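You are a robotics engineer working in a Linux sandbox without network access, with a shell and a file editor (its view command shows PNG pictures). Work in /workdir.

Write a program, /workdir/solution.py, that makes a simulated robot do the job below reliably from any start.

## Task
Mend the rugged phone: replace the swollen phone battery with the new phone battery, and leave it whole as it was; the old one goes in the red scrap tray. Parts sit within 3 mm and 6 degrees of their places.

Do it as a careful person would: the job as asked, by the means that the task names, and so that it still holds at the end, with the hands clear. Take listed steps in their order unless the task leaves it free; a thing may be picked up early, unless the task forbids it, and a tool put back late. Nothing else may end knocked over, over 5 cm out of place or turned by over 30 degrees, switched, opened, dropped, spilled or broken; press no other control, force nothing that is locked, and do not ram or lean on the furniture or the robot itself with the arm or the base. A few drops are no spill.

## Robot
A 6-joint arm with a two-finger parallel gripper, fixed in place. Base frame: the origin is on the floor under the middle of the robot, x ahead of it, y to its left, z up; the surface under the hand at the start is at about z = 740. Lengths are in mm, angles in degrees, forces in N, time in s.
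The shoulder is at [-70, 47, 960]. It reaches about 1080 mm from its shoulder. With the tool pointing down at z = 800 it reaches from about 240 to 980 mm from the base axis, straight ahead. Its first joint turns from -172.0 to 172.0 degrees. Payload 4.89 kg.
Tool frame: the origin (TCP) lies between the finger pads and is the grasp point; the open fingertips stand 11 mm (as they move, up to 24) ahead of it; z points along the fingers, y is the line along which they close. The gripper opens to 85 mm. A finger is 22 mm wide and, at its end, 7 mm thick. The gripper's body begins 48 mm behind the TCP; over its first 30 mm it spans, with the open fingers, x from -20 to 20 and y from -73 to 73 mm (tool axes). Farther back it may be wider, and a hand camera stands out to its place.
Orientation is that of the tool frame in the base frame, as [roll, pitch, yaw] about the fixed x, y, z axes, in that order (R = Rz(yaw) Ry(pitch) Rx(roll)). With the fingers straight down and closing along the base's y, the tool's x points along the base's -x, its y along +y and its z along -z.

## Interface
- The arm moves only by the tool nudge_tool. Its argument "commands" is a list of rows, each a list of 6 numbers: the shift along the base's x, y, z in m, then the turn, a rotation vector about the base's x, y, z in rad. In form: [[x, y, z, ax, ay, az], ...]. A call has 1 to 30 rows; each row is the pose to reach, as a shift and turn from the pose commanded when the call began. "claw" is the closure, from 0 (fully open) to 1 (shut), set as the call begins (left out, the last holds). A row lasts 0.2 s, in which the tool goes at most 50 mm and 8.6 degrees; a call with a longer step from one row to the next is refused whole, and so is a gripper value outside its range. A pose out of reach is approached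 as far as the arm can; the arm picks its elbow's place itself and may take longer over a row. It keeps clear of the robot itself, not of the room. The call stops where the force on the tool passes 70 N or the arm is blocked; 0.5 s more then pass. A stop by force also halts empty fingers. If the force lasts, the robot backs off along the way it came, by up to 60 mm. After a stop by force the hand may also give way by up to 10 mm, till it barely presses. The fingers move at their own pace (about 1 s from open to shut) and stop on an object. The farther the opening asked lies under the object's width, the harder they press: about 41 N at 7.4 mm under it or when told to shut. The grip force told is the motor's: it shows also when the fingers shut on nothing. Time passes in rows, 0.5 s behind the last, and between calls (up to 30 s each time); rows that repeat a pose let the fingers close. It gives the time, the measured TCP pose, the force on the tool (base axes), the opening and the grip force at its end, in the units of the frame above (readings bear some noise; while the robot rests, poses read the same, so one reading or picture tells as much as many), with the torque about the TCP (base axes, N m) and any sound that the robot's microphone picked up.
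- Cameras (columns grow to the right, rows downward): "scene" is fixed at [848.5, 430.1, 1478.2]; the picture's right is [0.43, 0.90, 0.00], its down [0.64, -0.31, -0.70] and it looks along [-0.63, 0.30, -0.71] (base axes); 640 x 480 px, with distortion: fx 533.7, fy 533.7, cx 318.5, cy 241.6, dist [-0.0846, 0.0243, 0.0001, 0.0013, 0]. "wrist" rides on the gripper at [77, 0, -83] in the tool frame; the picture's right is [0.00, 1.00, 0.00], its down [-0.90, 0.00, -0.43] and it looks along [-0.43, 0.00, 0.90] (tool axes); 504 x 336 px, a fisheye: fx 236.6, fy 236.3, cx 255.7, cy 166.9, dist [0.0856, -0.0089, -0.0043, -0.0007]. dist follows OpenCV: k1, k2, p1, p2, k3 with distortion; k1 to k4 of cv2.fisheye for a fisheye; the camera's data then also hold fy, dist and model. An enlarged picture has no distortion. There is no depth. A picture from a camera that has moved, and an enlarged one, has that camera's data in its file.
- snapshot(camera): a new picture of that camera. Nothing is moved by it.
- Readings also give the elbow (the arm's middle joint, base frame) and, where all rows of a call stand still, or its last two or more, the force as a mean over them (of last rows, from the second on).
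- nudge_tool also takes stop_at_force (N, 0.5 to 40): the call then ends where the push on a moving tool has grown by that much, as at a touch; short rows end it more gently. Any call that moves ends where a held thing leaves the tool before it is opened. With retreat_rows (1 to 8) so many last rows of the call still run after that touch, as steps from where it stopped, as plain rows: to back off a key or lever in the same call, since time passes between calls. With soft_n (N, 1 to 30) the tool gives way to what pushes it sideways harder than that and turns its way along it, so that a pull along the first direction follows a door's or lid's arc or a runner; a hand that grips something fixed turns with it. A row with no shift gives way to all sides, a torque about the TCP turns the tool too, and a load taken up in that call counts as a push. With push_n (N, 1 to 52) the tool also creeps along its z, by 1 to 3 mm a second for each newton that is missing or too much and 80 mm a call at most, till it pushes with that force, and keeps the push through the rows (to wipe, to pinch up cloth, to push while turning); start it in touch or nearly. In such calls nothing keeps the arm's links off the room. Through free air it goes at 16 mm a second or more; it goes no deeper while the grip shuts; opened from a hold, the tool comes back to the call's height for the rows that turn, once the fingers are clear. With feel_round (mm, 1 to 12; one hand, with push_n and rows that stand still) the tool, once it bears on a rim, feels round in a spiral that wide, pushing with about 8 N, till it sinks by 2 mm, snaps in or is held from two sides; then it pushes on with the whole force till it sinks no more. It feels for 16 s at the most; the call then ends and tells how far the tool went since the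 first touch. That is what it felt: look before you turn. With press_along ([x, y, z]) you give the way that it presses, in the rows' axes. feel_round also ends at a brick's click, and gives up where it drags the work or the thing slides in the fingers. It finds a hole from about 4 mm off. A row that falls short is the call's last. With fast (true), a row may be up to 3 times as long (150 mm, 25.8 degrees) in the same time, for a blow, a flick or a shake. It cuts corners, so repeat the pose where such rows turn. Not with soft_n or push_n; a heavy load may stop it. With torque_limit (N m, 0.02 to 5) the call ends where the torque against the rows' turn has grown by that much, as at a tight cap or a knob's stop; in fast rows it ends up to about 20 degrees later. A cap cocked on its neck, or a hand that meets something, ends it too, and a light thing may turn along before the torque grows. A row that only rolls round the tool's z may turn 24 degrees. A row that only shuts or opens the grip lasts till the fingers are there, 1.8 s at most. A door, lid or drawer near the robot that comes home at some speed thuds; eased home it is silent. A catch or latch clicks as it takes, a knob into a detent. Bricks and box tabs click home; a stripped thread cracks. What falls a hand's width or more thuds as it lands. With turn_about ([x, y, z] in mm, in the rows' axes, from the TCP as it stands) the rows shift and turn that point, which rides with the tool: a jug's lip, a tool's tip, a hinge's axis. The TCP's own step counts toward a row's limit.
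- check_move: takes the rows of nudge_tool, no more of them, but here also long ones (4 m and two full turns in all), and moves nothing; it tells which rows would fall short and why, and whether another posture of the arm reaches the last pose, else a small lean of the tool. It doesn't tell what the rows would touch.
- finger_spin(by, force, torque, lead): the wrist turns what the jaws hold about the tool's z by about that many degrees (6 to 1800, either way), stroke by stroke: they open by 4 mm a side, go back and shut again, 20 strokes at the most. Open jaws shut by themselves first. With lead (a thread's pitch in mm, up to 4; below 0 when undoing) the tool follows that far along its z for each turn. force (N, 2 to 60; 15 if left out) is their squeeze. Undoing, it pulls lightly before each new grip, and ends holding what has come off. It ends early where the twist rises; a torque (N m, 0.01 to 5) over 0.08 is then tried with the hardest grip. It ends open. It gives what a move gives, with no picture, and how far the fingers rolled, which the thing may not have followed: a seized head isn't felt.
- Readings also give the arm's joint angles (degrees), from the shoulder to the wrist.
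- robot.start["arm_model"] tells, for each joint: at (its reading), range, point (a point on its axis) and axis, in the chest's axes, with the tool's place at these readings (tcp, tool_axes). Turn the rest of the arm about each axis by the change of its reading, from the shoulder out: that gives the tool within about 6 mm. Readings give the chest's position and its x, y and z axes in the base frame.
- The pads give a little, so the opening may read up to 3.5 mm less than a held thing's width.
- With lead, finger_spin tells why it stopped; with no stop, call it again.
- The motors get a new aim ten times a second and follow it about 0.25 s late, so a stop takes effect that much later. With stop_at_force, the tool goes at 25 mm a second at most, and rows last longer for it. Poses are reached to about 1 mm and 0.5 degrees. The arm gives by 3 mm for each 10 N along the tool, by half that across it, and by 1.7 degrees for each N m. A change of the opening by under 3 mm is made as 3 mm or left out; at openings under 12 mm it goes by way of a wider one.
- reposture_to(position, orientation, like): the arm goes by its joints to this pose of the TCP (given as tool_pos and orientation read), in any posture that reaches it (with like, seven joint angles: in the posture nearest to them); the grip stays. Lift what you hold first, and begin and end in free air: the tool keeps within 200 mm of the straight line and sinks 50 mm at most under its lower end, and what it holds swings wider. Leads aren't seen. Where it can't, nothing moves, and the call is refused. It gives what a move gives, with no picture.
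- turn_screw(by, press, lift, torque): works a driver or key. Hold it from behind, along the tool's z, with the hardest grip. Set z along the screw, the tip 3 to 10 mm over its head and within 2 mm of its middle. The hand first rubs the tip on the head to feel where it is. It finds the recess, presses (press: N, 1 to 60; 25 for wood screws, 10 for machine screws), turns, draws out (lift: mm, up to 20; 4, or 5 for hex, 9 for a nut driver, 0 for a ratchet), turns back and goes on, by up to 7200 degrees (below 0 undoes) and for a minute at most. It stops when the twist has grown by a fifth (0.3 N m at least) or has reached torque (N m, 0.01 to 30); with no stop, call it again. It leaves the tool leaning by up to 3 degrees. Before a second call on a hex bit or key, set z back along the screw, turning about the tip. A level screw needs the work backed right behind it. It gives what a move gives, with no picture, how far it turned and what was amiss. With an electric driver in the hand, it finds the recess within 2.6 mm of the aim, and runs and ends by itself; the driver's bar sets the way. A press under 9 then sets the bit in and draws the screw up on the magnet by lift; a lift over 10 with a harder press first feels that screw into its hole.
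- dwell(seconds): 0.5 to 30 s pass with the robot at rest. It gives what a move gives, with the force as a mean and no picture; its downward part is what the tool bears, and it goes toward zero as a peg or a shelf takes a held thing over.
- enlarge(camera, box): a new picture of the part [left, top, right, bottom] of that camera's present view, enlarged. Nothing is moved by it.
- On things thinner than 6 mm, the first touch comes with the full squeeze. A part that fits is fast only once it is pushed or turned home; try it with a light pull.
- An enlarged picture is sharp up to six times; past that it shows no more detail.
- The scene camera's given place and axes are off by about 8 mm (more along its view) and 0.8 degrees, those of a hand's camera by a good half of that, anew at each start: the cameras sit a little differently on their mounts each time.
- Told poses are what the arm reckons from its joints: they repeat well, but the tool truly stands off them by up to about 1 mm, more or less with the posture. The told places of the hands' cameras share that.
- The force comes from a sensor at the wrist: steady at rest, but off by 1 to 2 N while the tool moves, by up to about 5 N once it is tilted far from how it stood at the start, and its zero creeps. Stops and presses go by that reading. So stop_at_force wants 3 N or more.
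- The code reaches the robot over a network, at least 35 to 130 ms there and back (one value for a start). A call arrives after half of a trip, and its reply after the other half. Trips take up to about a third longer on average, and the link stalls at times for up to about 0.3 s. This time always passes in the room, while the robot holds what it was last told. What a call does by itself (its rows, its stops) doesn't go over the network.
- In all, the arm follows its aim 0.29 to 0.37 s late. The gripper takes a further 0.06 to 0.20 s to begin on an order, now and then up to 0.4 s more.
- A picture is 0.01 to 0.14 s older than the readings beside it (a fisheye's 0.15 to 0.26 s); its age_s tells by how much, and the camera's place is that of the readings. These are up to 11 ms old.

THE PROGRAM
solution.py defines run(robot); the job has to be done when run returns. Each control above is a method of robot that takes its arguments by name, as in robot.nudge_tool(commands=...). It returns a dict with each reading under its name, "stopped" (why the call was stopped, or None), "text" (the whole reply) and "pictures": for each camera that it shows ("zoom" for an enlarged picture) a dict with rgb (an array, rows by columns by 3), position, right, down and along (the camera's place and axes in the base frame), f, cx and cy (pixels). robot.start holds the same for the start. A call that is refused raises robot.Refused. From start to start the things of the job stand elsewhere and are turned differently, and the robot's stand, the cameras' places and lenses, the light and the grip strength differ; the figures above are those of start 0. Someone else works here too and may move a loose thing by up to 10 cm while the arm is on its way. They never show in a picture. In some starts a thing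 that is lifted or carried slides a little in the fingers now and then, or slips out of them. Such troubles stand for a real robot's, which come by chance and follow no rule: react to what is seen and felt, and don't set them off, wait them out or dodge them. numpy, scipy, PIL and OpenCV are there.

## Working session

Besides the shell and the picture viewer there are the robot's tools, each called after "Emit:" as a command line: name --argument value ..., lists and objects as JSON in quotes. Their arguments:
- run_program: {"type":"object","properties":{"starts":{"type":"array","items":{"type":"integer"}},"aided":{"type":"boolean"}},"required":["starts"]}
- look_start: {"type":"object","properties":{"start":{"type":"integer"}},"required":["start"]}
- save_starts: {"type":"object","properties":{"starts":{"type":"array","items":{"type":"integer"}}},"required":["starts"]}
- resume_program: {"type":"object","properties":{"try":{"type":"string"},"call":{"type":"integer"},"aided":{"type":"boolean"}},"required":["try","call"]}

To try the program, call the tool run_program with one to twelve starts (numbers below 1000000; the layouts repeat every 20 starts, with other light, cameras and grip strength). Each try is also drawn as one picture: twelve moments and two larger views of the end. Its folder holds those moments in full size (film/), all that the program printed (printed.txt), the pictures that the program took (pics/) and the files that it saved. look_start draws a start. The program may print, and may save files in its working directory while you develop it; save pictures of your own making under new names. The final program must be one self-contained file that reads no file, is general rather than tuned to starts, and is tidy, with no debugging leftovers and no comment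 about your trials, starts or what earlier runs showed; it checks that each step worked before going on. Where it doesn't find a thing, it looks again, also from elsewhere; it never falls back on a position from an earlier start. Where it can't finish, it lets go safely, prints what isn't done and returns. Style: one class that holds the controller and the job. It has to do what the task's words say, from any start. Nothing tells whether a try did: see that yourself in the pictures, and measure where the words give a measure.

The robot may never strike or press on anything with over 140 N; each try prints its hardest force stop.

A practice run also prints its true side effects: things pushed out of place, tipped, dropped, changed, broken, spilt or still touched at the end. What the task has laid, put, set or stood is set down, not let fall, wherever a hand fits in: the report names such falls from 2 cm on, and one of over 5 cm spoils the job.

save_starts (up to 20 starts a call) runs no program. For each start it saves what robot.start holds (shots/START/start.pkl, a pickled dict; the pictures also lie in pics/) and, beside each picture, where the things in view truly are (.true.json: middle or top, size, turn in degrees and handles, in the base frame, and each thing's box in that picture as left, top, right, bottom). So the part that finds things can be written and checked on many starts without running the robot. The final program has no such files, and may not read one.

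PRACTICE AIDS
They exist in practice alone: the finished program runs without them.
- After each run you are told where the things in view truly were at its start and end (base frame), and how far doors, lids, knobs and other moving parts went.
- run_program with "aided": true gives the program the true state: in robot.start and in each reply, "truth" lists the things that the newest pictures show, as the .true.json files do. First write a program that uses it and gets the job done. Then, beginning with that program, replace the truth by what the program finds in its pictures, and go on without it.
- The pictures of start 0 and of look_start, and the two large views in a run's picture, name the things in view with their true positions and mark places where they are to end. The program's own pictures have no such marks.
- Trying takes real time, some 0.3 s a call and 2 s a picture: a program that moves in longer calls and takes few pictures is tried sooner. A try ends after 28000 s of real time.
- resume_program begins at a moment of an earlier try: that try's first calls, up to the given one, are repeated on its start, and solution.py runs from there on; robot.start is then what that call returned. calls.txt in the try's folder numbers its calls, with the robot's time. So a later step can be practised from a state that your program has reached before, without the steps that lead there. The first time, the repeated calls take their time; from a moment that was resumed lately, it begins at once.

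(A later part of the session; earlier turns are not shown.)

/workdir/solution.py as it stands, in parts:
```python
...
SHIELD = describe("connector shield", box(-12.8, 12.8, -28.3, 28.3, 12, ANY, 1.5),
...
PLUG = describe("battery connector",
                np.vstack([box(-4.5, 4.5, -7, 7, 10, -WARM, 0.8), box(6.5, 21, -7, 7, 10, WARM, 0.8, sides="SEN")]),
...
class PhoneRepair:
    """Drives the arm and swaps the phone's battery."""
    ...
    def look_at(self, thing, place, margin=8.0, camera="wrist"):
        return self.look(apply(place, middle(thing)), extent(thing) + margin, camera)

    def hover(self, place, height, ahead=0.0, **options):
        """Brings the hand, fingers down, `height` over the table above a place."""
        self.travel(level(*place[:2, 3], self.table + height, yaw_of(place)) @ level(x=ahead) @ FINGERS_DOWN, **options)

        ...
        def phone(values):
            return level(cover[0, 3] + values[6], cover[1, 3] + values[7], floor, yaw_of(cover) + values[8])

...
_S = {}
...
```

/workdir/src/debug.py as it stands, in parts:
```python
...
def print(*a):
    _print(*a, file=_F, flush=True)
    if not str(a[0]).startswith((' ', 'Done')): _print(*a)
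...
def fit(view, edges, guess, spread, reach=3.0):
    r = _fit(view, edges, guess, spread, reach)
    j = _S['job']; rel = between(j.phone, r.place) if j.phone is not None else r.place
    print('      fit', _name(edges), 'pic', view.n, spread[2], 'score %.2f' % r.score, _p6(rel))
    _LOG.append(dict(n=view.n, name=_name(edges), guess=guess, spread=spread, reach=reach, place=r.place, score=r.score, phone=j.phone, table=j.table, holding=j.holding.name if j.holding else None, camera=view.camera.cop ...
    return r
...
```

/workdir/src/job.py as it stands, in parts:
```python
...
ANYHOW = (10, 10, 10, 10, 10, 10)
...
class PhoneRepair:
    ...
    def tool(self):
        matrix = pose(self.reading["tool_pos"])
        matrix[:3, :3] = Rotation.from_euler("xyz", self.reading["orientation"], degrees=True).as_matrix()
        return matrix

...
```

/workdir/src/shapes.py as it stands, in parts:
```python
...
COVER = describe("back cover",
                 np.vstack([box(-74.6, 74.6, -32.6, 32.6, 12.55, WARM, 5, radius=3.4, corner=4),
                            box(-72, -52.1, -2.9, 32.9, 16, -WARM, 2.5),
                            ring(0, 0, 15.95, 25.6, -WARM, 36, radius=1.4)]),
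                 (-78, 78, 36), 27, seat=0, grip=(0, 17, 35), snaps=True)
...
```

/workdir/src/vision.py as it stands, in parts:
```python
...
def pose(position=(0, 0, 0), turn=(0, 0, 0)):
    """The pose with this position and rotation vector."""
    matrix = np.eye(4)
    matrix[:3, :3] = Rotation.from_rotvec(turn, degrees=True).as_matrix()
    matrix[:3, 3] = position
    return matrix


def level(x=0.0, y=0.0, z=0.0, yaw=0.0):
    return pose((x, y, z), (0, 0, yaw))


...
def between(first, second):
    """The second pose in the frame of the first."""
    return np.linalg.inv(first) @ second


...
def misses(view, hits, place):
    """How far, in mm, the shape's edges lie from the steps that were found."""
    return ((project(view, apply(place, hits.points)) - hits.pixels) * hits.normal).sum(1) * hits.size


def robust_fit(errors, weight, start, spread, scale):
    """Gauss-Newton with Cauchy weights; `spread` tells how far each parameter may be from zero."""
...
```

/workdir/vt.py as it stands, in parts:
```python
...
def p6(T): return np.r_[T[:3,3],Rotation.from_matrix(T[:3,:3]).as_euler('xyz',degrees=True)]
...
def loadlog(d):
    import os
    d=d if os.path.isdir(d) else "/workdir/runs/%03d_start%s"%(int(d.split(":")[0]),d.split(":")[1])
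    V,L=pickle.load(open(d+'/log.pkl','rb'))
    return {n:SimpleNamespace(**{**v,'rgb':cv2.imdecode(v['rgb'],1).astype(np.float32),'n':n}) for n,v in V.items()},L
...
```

```bash
cd /workdir; cat > t5.py <<'E'
from vt import *
for s in (9,11,4,5,13,10):
    V,L=loadlog('12:%d'%s)
    P=L[-1]['phone']; M=L[-1]['mount']
    lever=between(V[4].told,V[4].tool)[:3,3]
    # repeated measurements of things that do not move: the cover in place (calibration + measure + grip)
    ns=sorted({e['n'] for e in L if e['name']=='back cover' and e['score']>.8 and V[e['n']].tool is not None and np.linalg.norm(between(P,e['place'])[:2,3])<20 and (e['holding'] is None or abs(between(P,e['place'])[2,3])<2)})
    for mode in (0,1):
        S=[]
        for n in ns:
            v=V[n]; v.camera=v.told@M; r=fit(v,COVER.edges,P,ANYHOW,2)
            t=v.told.copy()
            if mode: t[:3,3]=v.tool[:3,3]-t[:3,:3]@lever
            S.append((v,r.hits,t))
        def errors(x,each=False):
            for v,h,t in S: v.camera=t@pose(x[:3],x[3:6])
            E=[misses(v,h,P@level(x[6],x[7],0,x[8])) for v,h,t in S]
            return E if each else np.concatenate(E)
        x=np.zeros(9)
        for sc in (5,1,.4): x=robust_fit(errors,np.concatenate([h.weight for v,h,t in S]),x,(10,10,10,1,1,1,20,20,5),sc)
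        print(s,mode,'rms %.3f'%np.sqrt(np.mean(errors(x)**2)),x[:6],p6(P@level(x[6],x[7],0,x[8]))[[0,1,5]],np.array([np.sqrt(np.mean(e**2)) for e in errors(x,1)]))
E
python3 t5.py
```

```text
9 0 rms 0.154 [  3.45   3.71 -14.7   -0.11   0.49  -0.08] [209.32 643.93   0.05] [0.14 0.07 0.07 0.14 0.15 0.2  0.17 0.11 0.16 0.28 0.12]
9 1 rms 0.131 [  4.43   4.61 -14.36  -0.1    0.48  -0.09] [210.18 644.82   0.05] [0.14 0.08 0.09 0.11 0.17 0.21 0.09 0.12 0.14 0.15 0.1 ]
11 0 rms 0.126 [-1.37  0.03 -4.67  0.37 -0.53  0.13] [209.61 644.39  -0.05] [0.15 0.08 0.1  0.12 0.14 0.15 0.14 0.07 0.13 0.11 0.16]
11 1 rms 0.115 [-0.74  0.78 -4.39  0.37 -0.52  0.09] [210.54 645.14  -0.01] [0.12 0.07 0.1  0.1  0.11 0.1  0.11 0.13 0.14 0.18 0.06]
4 0 rms 0.132 [-1.85 -1.06  0.39  0.41 -0.15  0.23] [210.08 696.3    0.07] [0.12 0.11 0.11 0.16 0.23 0.14 0.09 0.08 0.16 0.11 0.06]
4 1 rms 0.125 [-2.83 -0.95  0.42  0.43 -0.13  0.34] [210.44 695.34  -0.01] [0.08 0.09 0.12 0.19 0.12 0.14 0.11 0.14 0.15 0.09 0.08]
5 0 rms 0.758 [  0.59   1.28 -11.21   0.35  -0.44   0.26] [360.65 545.91  -0.02] [2.72 0.11 0.11 0.11 0.11 0.13 0.52 0.22 0.16 0.18 0.09]
5 1 rms 0.746 [  0.55   0.24 -11.95   0.36  -0.38   0.29] [359.91 544.89  -0.04] [2.73 0.07 0.07 0.1  0.11 0.15 0.38 0.1  0.08 0.17 0.13]
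13 0 rms 0.136 [ 0.98  3.   -6.48 -0.24  0.3   0.17] [360.79 593.68  -0.04] [0.09 0.08 0.13 0.18 0.2  0.17 0.13 0.13 0.14 0.12 0.07]
13 1 rms 0.139 [ 1.97  3.37 -6.75 -0.19  0.37  0.16] [360.82 595.03   0.  ] [0.08 0.11 0.09 0.11 0.13 0.18 0.23 0.1  0.09 0.1  0.21]
10 0 rms 0.148 [ 0.59  0.66 -0.16  0.3   0.2  -0.11] [210.95 544.69  -0.02] [0.09 0.09 0.3  0.2  0.17 0.1  0.12 0.09 0.13 0.12 0.09]
10 1 rms 0.134 [ 0.53  0.1  -0.6   0.33  0.23 -0.11] [209.78 544.75  -0.01] [0.07 0.09 0.1  0.11 0.13 0.13 0.11 0.12 0.19 0.11 0.23]
```

```bash
cd /workdir; grep -n "" runs/011_start12/calls.txt | sed -n '128,137p' | cut -c1-140; cat > /tmp/exp.py <<'E'
def run(robot):
    j = _S['job'] = PhoneRepair(robot); _S['calls'] = 0
    import builtins
    class R:
        Refused=robot.Refused
        def __getattr__(s,n): return getattr(robot,n)
    r=R(); st=robot.nudge_tool(commands=[[0]*6]); j.reading=st; j.aim=j.tool(); j.first_tool=j.tool()
    r.start=dict(st,pictures=robot.snapshot(camera='wrist')['pictures']); j.robot=r
    j.mount=pose([1.17, -1.71, -5.8],[0.13, -0.54, 0.31]); j.phone=level(311.12, 594.47, 762.5,-.05); j.table=740.5; j.bench=j.phone@level(z=-22)
    for th,T in ((SHIELD,j.phone@level(-153.67,-72.34,-22)),(PLUG,j.phone@level(116.19,-97.72,-22,.47))):
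        for yaw in (0,90,135,180):
            j.hover(level(*T[:3,3],yaw),60,ahead=-110 if (th is SHIELD and yaw in (0,90)) or (th is PLUG and yaw) else -60,claw=0.0)
            j.look_at(th,T,6)
    pickle.dump((_VIEWS, _LOG), open('log.pkl', 'wb'))
E
cat runs/011_start12/solution.py /tmp/exp.py > solution.py
```

```text
128:128 184.2 s nudge_tool
129:129 185.5 s nudge_tool
130:130 185.5 s enlarge
131:131 186.6 s nudge_tool
132:132 188.7 s nudge_tool
133:133 191.4 s nudge_tool
134:134 191.4 s enlarge
135:135 191.7 s enlarge
136:136 194.6 s enlarge
137:137 194.7 s enlarge
```

```bash
cd /workdir; ls; wc -l src/*.py; cat build.py; cat src/vision.py
```

```text
ba.py
build.py
dev.py
dl12.npy
e1.py
e2.py
e3.py
e4.py
e5.py
e6.py
lib.py
mont.py
pics
rep.py
runs
rv.py
shots
show.py
solution.py
src
start0
t1.py
t2.py
t3.py
t4.py
t5.py
tune.py
v
vt.py
   59 src/debug.py
  523 src/job.py
   59 src/shapes.py
  231 src/vision.py
   33 src/vision2.py
  905 total
import sys
R=lambda n: open('/workdir/src/%s.py'%n).read()
s=R('vision').replace('#SHAPES\n',R('shapes'))+R('vision2')+R('job')
if len(sys.argv)>1:
    s+=R('debug')
    if len(sys.argv)>2: s=s.replace('def run(robot):\n    j =',R(sys.argv[2])+'\ndef run(robot):\n    j =').replace('#HOOK','hook(j)')
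open('/workdir/solution.py','w').write(s)
from types import SimpleNamespace

import cv2
import numpy as np
from scipy.spatial.transform import Rotation

# ---------------------------------------------------------------------------------------------
# Poses are 4 x 4 matrices; lengths are in mm and angles in degrees.
# ---------------------------------------------------------------------------------------------


def pose(position=(0, 0, 0), turn=(0, 0, 0)):
    """The pose with this position and rotation vector."""
    matrix = np.eye(4)
    matrix[:3, :3] = Rotation.from_rotvec(turn, degrees=True).as_matrix()
    matrix[:3, 3] = position
    return matrix


def level(x=0.0, y=0.0, z=0.0, yaw=0.0):
    return pose((x, y, z), (0, 0, yaw))


def turn_of(matrix):
    return Rotation.from_matrix(matrix[:3, :3]).as_rotvec(degrees=True)


def yaw_of(matrix):
    return np.degrees(np.arctan2(matrix[1, 0], matrix[0, 0]))


def tilt_of(matrix):
    return np.degrees(np.arccos(np.clip(matrix[2, 2], -1, 1)))


def between(first, second):
    """The second pose in the frame of the first."""
    return np.linalg.inv(first) @ second


def apply(matrix, points):
    return np.asarray(points, float) @ matrix[:3, :3].T + matrix[:3, 3]


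def wrap(angle):
    return (angle + 180) % 360 - 180


# ---------------------------------------------------------------------------------------------
# Shapes. A shape is a table of edge points: place, outward normal, the colour in which the
# inside exceeds the outside (zero for any contrast), and the radius of a rounded silhouette.
# ---------------------------------------------------------------------------------------------

WARM = np.array([0.707, 0.0, -0.707])
GREEN = np.array([-0.707, 0.707, 0.0])
LIGHT = np.full(3, 0.577)
ANY = np.zeros(3)


def line(start, end, z, colour, gap, radius=0.0):
    """A straight edge whose inside is on the left."""
    start, end = np.array(start, float), np.array(end, float)
    length = np.linalg.norm(end - start)
    count = max(2, round(length / gap))
    dx, dy = (end - start) / length
    return np.array([[*(start + (end - start) * (i + 0.5) / count), z, dy, -dx, 0, *colour, radius]
                     for i in range(count)])


def box(x0, x1, y0, y1, z, colour, gap, radius=0.0, corner=0.5, sides="SENW"):
    ends = {"S": ((x0 + corner, y0), (x1 - corner, y0)), "E": ((x1, y0 + corner), (x1, y1 - corner)),
            "N": ((x1 - corner, y1), (x0 + corner, y1)), "W": ((x0, y1 - corner), (x0, y0 + corner))}
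    return np.vstack([line(*ends[side], z, colour, gap, radius) for side in sides])


def ring(x, y, r, z, colour, count, radius=0.0):
    angles = np.linspace(0, 2 * np.pi, count, endpoint=False)
    return np.array([[x + r * c, y + r * s, z, c, s, 0, *colour, radius]
                     for c, s in zip(np.cos(angles), np.sin(angles))])


#SHAPES

# ---------------------------------------------------------------------------------------------
# Vision. A view is an undistorted picture with the pose of its camera.
# ---------------------------------------------------------------------------------------------


def project(view, points):
    local = (points - view.camera[:3, 3]) @ view.camera[:3, :3]
    return view.f * local[..., :2] / np.maximum(local[..., 2:], 1.0) + view.centre


def in_sight(view, points):
    """Which points lie inside the picture and aren't behind a finger."""
    pixels = project(view, points)
    seen = np.all((pixels > 2) & (pixels < np.array(view.rgb.shape[1::-1]) - 3), axis=-1)
    if view.tool is not None:
        to_tool = np.linalg.inv(view.tool)
        eye = apply(to_tool, view.camera[:3, 3])
        ray = apply(to_tool, points) - eye
        for face in (12.0, -12.0):
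            share = (face - eye[0]) / np.minimum(ray[..., 0], -1e-6)
            y, z = np.abs(eye[1] + share * ray[..., 1]), eye[2] + share * ray[..., 2]
            finger = (y > view.opening / 2 + 0.8) & (y < view.opening / 2 + 12 + 1.3 * (view.tip - z))
            seen &= ~((share < 1) & (z < view.tip + 1) & (finger | (z < -45)))
    return seen


def sample(view, points, blur):
    """The colours at a 2-D array of points, smoothed over `blur` pixels."""
    pixels = project(view, points).astype(np.float32)
    image = cv2.GaussianBlur(view.rgb, (0, 0), max(blur, 0.4))
    return cv2.remap(image, pixels[..., 0], pixels[..., 1], cv2.INTER_LINEAR, borderMode=cv2.BORDER_REPLICATE)


def pixel_size(view, point):
    return float((point - view.camera[:3, 3]) @ view.camera[:3, 2]) / view.f


def plan(view, frame, half, cell):
    """The picture as seen from straight above the frame's xy plane, and where it is valid."""
    x, y = np.meshgrid(np.arange(-half[0], half[0] + cell / 2, cell), np.arange(-half[1], half[1] + cell / 2, cell))
    points = apply(frame, np.dstack([x, y, np.zeros_like(x)]))
    return sample(view, points, 0.5 * cell / max(pixel_size(view, frame[:3, 3]), 0.01)), in_sight(view, points)


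def edge_hits(view, edges, place, reach):
    """Looks across each visible edge of a shape for the strongest fitting step in colour."""
    eye = apply(np.linalg.inv(place), view.camera[:3, 3])
    points, normals, radius = edges[:, :3], edges[:, 3:6], edges[:, 9:]
    along = np.cross([0, 0, 1], normals)
    outward = np.cross(along, eye - points)
    outward /= np.linalg.norm(outward, axis=1, keepdims=True)
    points = points + radius * outward
    keep = in_sight(view, apply(place, points)) & ((radius[:, 0] == 0) | (outward[:, 2] > -0.05))
    if keep.sum() < 8:
        return None
    points, normals, along, colours = points[keep], normals[keep], along[keep], edges[keep, 6:9]
    size = pixel_size(view, apply(place, points.mean(0)))
    step = max(reach / 10, 0.5 * size)
    count = max(4, round(reach / step))
    across = np.arange(-count - 3, count + 4) * step
    strip = points[:, None] + across[None, :, None] * normals[:, None]
    strip = np.concatenate([strip + shift * max(step, 1.5 * size) * along[:, None] for shift in (-1, 0, 1)])
    profile = sample(view, apply(place, strip), 0.8 * step / size).reshape(3, len(points), -1, 3).mean(0)
    drop = profile[:, :-4] - profile[:, 4:]
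    strength = np.where(colours.any(1)[:, None], np.einsum("nsc,nc->ns", drop, colours), np.linalg.norm(drop, axis=2))
    offsets = across[3:-3]
    left, middle, right = strength[:, :-2], strength[:, 1:-1], strength[:, 2:]
    peaks = middle * (middle >= left) * (middle >= right)
    best = (np.sqrt(np.maximum(peaks, 0)) * (1 - 0.4 * (offsets / offsets[-1]) ** 2)).argmax(1)
    left, middle, right, peaks = (a[np.arange(len(points)), best] for a in (left, middle, right, peaks))
    offset = offsets[best] + step * np.clip(0.5 * (left - right) / np.minimum(left - 2 * middle + right, -1e-6), -1, 1)
    here = project(view, apply(place, points))
    tangent = project(view, apply(place, points + along)) - here
    normal = tangent[:, ::-1] * [1, -1] / np.linalg.norm(tangent, axis=1, keepdims=True)
    return SimpleNamespace(points=points, pixels=project(view, apply(place, points + offset[:, None] * normals)),
                           normal=normal, size=size, weight=np.clip((peaks - 5) / 12, 0, 1), index=np.flatnonzero(keep))


def misses(view, hits, place):
    """How far, in mm, the shape's edges lie from the steps that were found."""
    return ((project(view, apply(place, hits.points)) - hits.pixels) * hits.normal).sum(1) * hits.size


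def robust_fit(errors, weight, start, spread, scale):
    """Gauss-Newton with Cauchy weights; `spread` tells how far each parameter may be from zero."""
    values, pull = np.array(start, float), np.diag(np.asarray(spread, float) ** -2)
    for _ in range(5):
        error = errors(values)
        slope = np.column_stack([(errors(values + 0.01 * axis) - error) / 0.01 for axis in np.eye(len(values))])
        trust = weight / (1 + (error / scale) ** 2) ** 2 / (3 * scale) ** 2
        values -= np.linalg.solve(slope.T @ (slope * trust[:, None]) + pull, slope.T @ (trust * error) + pull @ values)
    return values


def fit(view, edges, guess, spread, reach=3.0):
    """Fits a shape near `guess`. The score is the share of its visible edges that the picture confirms."""
    values = np.zeros(6)
    finest = max(0.45, 2.5 * pixel_size(view, guess[:3, 3]))
    for span in np.geomspace(max(reach, finest), finest, 5):
        hits = edge_hits(view, edges, guess @ pose(values[:3], values[3:]), span)
        if hits is None:
            return SimpleNamespace(place=guess, score=0.0, hits=None)
        values = robust_fit(lambda v: misses(view, hits, guess @ pose(v[:3], v[3:])), hits.weight, values, spread,
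                            0.45 * span)
    place = guess @ pose(values[:3], values[3:])
    good = hits.weight * (np.abs(misses(view, hits, place)) < 0.5 * finest)
    return SimpleNamespace(place=place, score=good.sum() / max(len(good), 0.5 * len(edges)), hits=hits)


def candidates(view, edges, frame, half, cell, count=5):
    """The level poses, at the frame's height and within `half` of it, at which a shape's edges show best."""
    top = np.median(edges[:, 2])
    edges = edges[::max(1, len(edges) // 70)]
    points = edges[:, :2] + edges[:, 3:5] * edges[:, 9:]
    extent = np.linalg.norm(points, axis=1).max()
    margin, width = int(extent / cell) + 2, 2 * int(half / cell) + 1
    image, valid = plan(view, frame @ level(z=top), [(width // 2 + margin) * cell] * 2, cell)
    image = cv2.GaussianBlur(image, (0, 0), 0.9)
    valid = cv2.erode(valid.astype(np.float32), np.ones((3, 3)))
    gx, gy = (cv2.Sobel(image, cv2.CV_32F, *order) / 4 for order in ((1, 0), (0, 1)))
    answers = {}

    def answer(colour, sector):
        if (colour, sector) not in answers:
            c, s = np.float32(np.cos(sector * np.pi / 8)), np.float32(np.sin(sector * np.pi / 8))
            across, along = -(c * gx + s * gy), c * gy - s * gx
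            across, along = (g @ np.float32(colour) if any(colour) else np.linalg.norm(g, axis=2) for g in (across, along))
            contrast = np.maximum(across - 1.5 * np.abs(along), 0)
            answers[colour, sector] = cv2.dilate(valid * contrast / (contrast + 8), np.ones((2, 2)))
        return answers[colour, sector]

    best, best_yaw = np.zeros((width, width), np.float32), np.zeros((width, width))
    headings = np.degrees(np.arctan2(edges[:, 4], edges[:, 3]))
    for yaw in np.arange(0, 360, min(10, np.degrees(2 * cell / extent))):
        shifts = np.round(points @ level(yaw=yaw)[:2, :2].T / cell).astype(int) + margin
        total = np.zeros_like(best)
        for (dx, dy), heading, colour in zip(shifts, headings, edges[:, 6:9]):
            total += answer(tuple(colour), round((heading + yaw) / 22.5) % 16)[dy:dy + width, dx:dx + width]
        best_yaw[total > best] = yaw
        best = np.maximum(best, total)
    found = []
    for _ in range(count):
        row, column = np.unravel_index(best.argmax(), best.shape)
        if best[row, column] < 0.15 * len(edges):
            break
        found.append(frame @ level((column - width // 2) * cell, (row - width // 2) * cell, 0, best_yaw[row, column]))
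        cv2.circle(best, (int(column), int(row)), int(0.4 * extent / cell) + 1, 0, -1)
    return found
```

```bash
cd /workdir; cat src/shapes.py src/vision2.py src/debug.py
```

```text
def battery_edges(stripe, label_height):
    return np.vstack([box(-33, 33, 8, 20, label_height, stripe, 2.5),
                      box(-33, 33, -20, 8.5, label_height, LIGHT, 1.8, sides="E"),
                      box(-36, -33.1, -10.9, 10.9, 9.1, WARM, 0.7, sides="SEN")])


def describe(name, edges, outline, height, seat=0.0, grip=None, snaps=False, lettering=None):
    """A thing whose origin is on its underside. `outline` is its x0, x1 and half width; `seat` its x in
    the phone; `grip` the x at which it is taken, the fingertips' height and the width between the pads."""
    return SimpleNamespace(name=name, edges=edges, outline=outline, height=height, seat=seat, grip=grip,
                           snaps=snaps, lettering=lettering)


BATT = [[(-7.1, -1.7), (-7.1, 1.7), (-5.2, 1.7), (-4.7, 0.9), (-5.3, 0), (-7.1, 0)],
        [(-5.3, 0), (-4.5, -0.9), (-5.1, -1.7), (-7.1, -1.7)],
        [(-3.2, -1.8), (-1.6, 1.8), (0, -1.8)], [(-2.6, -0.7), (-0.6, -0.7)],
        [(0.5, 1.7), (7.4, 1.7)], [(2, 1.7), (2, -1.8)], [(5.9, 1.7), (5.9, -1.8)]]

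COVER = describe("back cover",
                 np.vstack([box(-74.6, 74.6, -32.6, 32.6, 12.55, WARM, 5, radius=3.4, corner=4),
                            box(-72, -52.1, -2.9, 32.9, 16, -WARM, 2.5),
                            ring(0, 0, 15.95, 25.6, -WARM, 36, radius=1.4)]),
                 (-78, 78, 36), 27, seat=0, grip=(0, 17, 35), snaps=True)
SHIELD = describe("connector shield", box(-12.8, 12.8, -28.3, 28.3, 12, ANY, 1.5),
                  (-13, 13, 28.5), 12, seat=-21, grip=(-2, 5.5, 56.7), snaps=True, lettering=BATT)
PLUG = describe("battery connector",
                np.vstack([box(-4.5, 4.5, -7, 7, 10, -WARM, 0.8), box(6.5, 21, -7, 7, 10, WARM, 0.8, sides="SEN")]),
                (-6, 21, 9), 10, seat=-27.1, grip=(-0.5, 4.7, 18), snaps=True)
OLD_BATTERY = describe("swollen battery", battery_edges(-GREEN, 7.1), (-36, 36, 23), 9, seat=23.2, grip=(0, 2, 46))
NEW_BATTERY = describe("new battery", battery_edges(GREEN, 9.1), (-36, 36, 23), 9, seat=23.2, grip=(0, 2, 46))
TRAY = describe("scrap tray", box(-68.5, 68.5, -50.5, 50.5, 20.5, -GREEN, 4, radius=1.5, corner=12), (-70, 70, 52), 22)
JIG = describe("phone jig", None, (-116, 116, 52), 12)

TABLE_GUESS = 740.0
PHONE_FLOOR = 22.0      # of the phone's inside, over the table
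TRAY_FLOOR = 4.0
CARRY_HEIGHT = 41.0     # of a carried part's underside, over the table
FINGERS_DOWN = pose(turn=(0, 180, 0))


def fingertip(opening):
    """How far the fingertips stand ahead of the TCP."""
    return float(np.interp(opening, [20, 28, 36.3, 46.5, 60.9, 70.5, 85.2], [24, 23.6, 23, 21.7, 18.7, 16.1, 11]))


def middle(thing):
    return np.array([(thing.outline[0] + thing.outline[1]) / 2, 0, thing.height])


def extent(thing):
    return float(np.hypot((thing.outline[1] - thing.outline[0]) / 2, thing.outline[2]))


def gap_to(thing, place, points):
    """How far points are from a thing's outline as seen from above; negative inside it."""
    local = apply(np.linalg.inv(place), points)
    x0, x1, half = thing.outline
    return np.max([x0 - local[..., 0], local[..., 0] - x1, np.abs(local[..., 1]) - half], axis=0)



def lettering_match(view, thing, place):
    """How well the lettering on a thing's top agrees with the picture."""
    cell, half = 0.15, (10.5, 4.5)
    grey = plan(view, place @ level(z=thing.height), half, cell)[0].mean(2)
    ink = np.zeros_like(grey)
    cv2.polylines(ink, [np.int32(np.round((np.array(s) + half) / cell)) for s in thing.lettering], False, -1.0, 4)
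    grey, ink = (cv2.GaussianBlur(a, (0, 0), 1.5) - cv2.GaussianBlur(a, (0, 0), 7) for a in (grey, ink))
    return float(cv2.matchTemplate(grey, ink[6:-6, 6:-6], cv2.TM_CCOEFF_NORMED).max())


def identify(view, thing, guess, spread, reach=3.0):
    """Fits a thing near `guess`; lettering tells it from look-alikes and shows which way round it lies."""
    found = fit(view, thing.edges, guess, spread, reach)
    if thing.lettering and found.score > 0:
        ways = [found.place, found.place @ level(yaw=180)]
        matches = [lettering_match(view, thing, way) for way in ways]
        found.place = ways[int(np.argmax(matches))]
        found.score *= min(1.0, max(matches) / 0.5)
    return found


def bare_table(view, frame, half, cell):
    """Which cells around the frame show nothing but the table top."""
    image, valid = plan(view, frame, half, cell)
    image = np.log(cv2.GaussianBlur(image, (0, 0), 0.8) + 10)
    light = image.mean(2)
    tint = image - light[..., None]
    off_colour = np.linalg.norm(tint - np.median(tint[valid], axis=0), axis=2) > 0.11
    off_light = np.abs(light - np.median(light[valid])) > 0.55
    uneven = cv2.morphologyEx(light, cv2.MORPH_GRADIENT, np.ones((3, 3))) > 0.1
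    return valid & ~(off_colour | off_light | uneven)


# ===== development logging =====
import pickle, time, traceback
_LOG = []
_F = open('log.txt', 'w'); _print = print
def print(*a):
    _print(*a, file=_F, flush=True)
    if not str(a[0]).startswith((' ', 'Done')): _print(*a)
def _p6(T): return np.round(np.r_[T[:3,3],Rotation.from_matrix(T[:3,:3]).as_euler('xyz',degrees=True)],2).tolist()
_S = {}
def _name(edges):
    for t in LOOSE+[TRAY]:
        if t.edges is edges: return t.name
    return 'board'
_fit = fit
def fit(view, edges, guess, spread, reach=3.0):
    r = _fit(view, edges, guess, spread, reach)
    j = _S['job']; rel = between(j.phone, r.place) if j.phone is not None else r.place
    print('      fit', _name(edges), 'pic', view.n, spread[2], 'score %.2f' % r.score, _p6(rel))
    _LOG.append(dict(n=view.n, name=_name(edges), guess=guess, spread=spread, reach=reach, place=r.place, score=r.score, phone=j.phone, table=j.table, holding=j.holding.name if j.holding else None, camera=view.camera.copy(), mount=j.mount))
    return r
_lm = lettering_match
def lettering_match(*a):
    r = _lm(*a); print('      lettering %.2f' % r); return r
_VIEWS = {}
_look = PhoneRepair.look
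def look(self, *a, **k):
    v = _look(self, *a, **k); v.n = len(_VIEWS); _S['calls'] += 1
    _VIEWS[v.n] = {**vars(v), 'rgb': cv2.imencode('.png', v.rgb.astype(np.uint8))[1]}
    return v
PhoneRepair.look = look
_nudge = PhoneRepair.nudge
def nudge(self, poses, **o):
    try: return _nudge(self, poses, **o)
    finally:
        r = self.reading; _S['calls'] += 1
        rel = between(self.phone, self.tool() @ FINGERS_DOWN) if self.phone is not None else self.tool() @ FINGERS_DOWN
        print('    #%d t%.0f' % (_S['calls'], r['t']), _p6(rel), 'err', np.round(self.tool()[:3,3]-self.aim[:3,3],1).tolist(), 'F', r['wrist_force'], 'op', r['opening'], r['grip_force'], 'j6', r['joint angles'][-1], (r['stopped'] or '')[:90], ' '.join(l for l in r['text'].splitlines() if l.startswith('heard')))
PhoneRepair.nudge = nudge
def _trace(name):
    f = getattr(PhoneRepair, name)
    def g(self, *a, **k):
        print('  >', name, *[x.name for x in a if hasattr(x, 'name')])
        r = f(self, *a, **k)
        if name == 'calibrate': print('  CALIB mount', _p6(self.mount), 'phone', _p6(self.phone))
        if name == 'height_over_seat': print('  HEIGHT %.2f' % r, _p6(between(self.seat(a[0]), self.tool() @ self.in_hand)))
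        if name == 'check_grip': print('  GRIP', a[0].name, r, _p6(FINGERS_DOWN @ self.in_hand))
        if name == 'measure': print('  MEASURE', a[0].name, None if r is None else _p6(between(self.phone, r)))
        if name == 'free_spots': print('  SPOTS', [_p6(between(self.phone, s))[:2] for s in r])
        return r
    setattr(PhoneRepair, name, g)
for _n in ('measure','calibrate','search','observe','pick','set_down','insert','check_grip','height_over_seat','free_spots','release'): _trace(_n)
def run(robot):
    j = _S['job'] = PhoneRepair(robot); _S['calls'] = 0
    #HOOK
    try: j.run()
    except Exception: print('CRASH', traceback.format_exc())
    pickle.dump((_VIEWS, _LOG), open('log.pkl', 'wb'))
```

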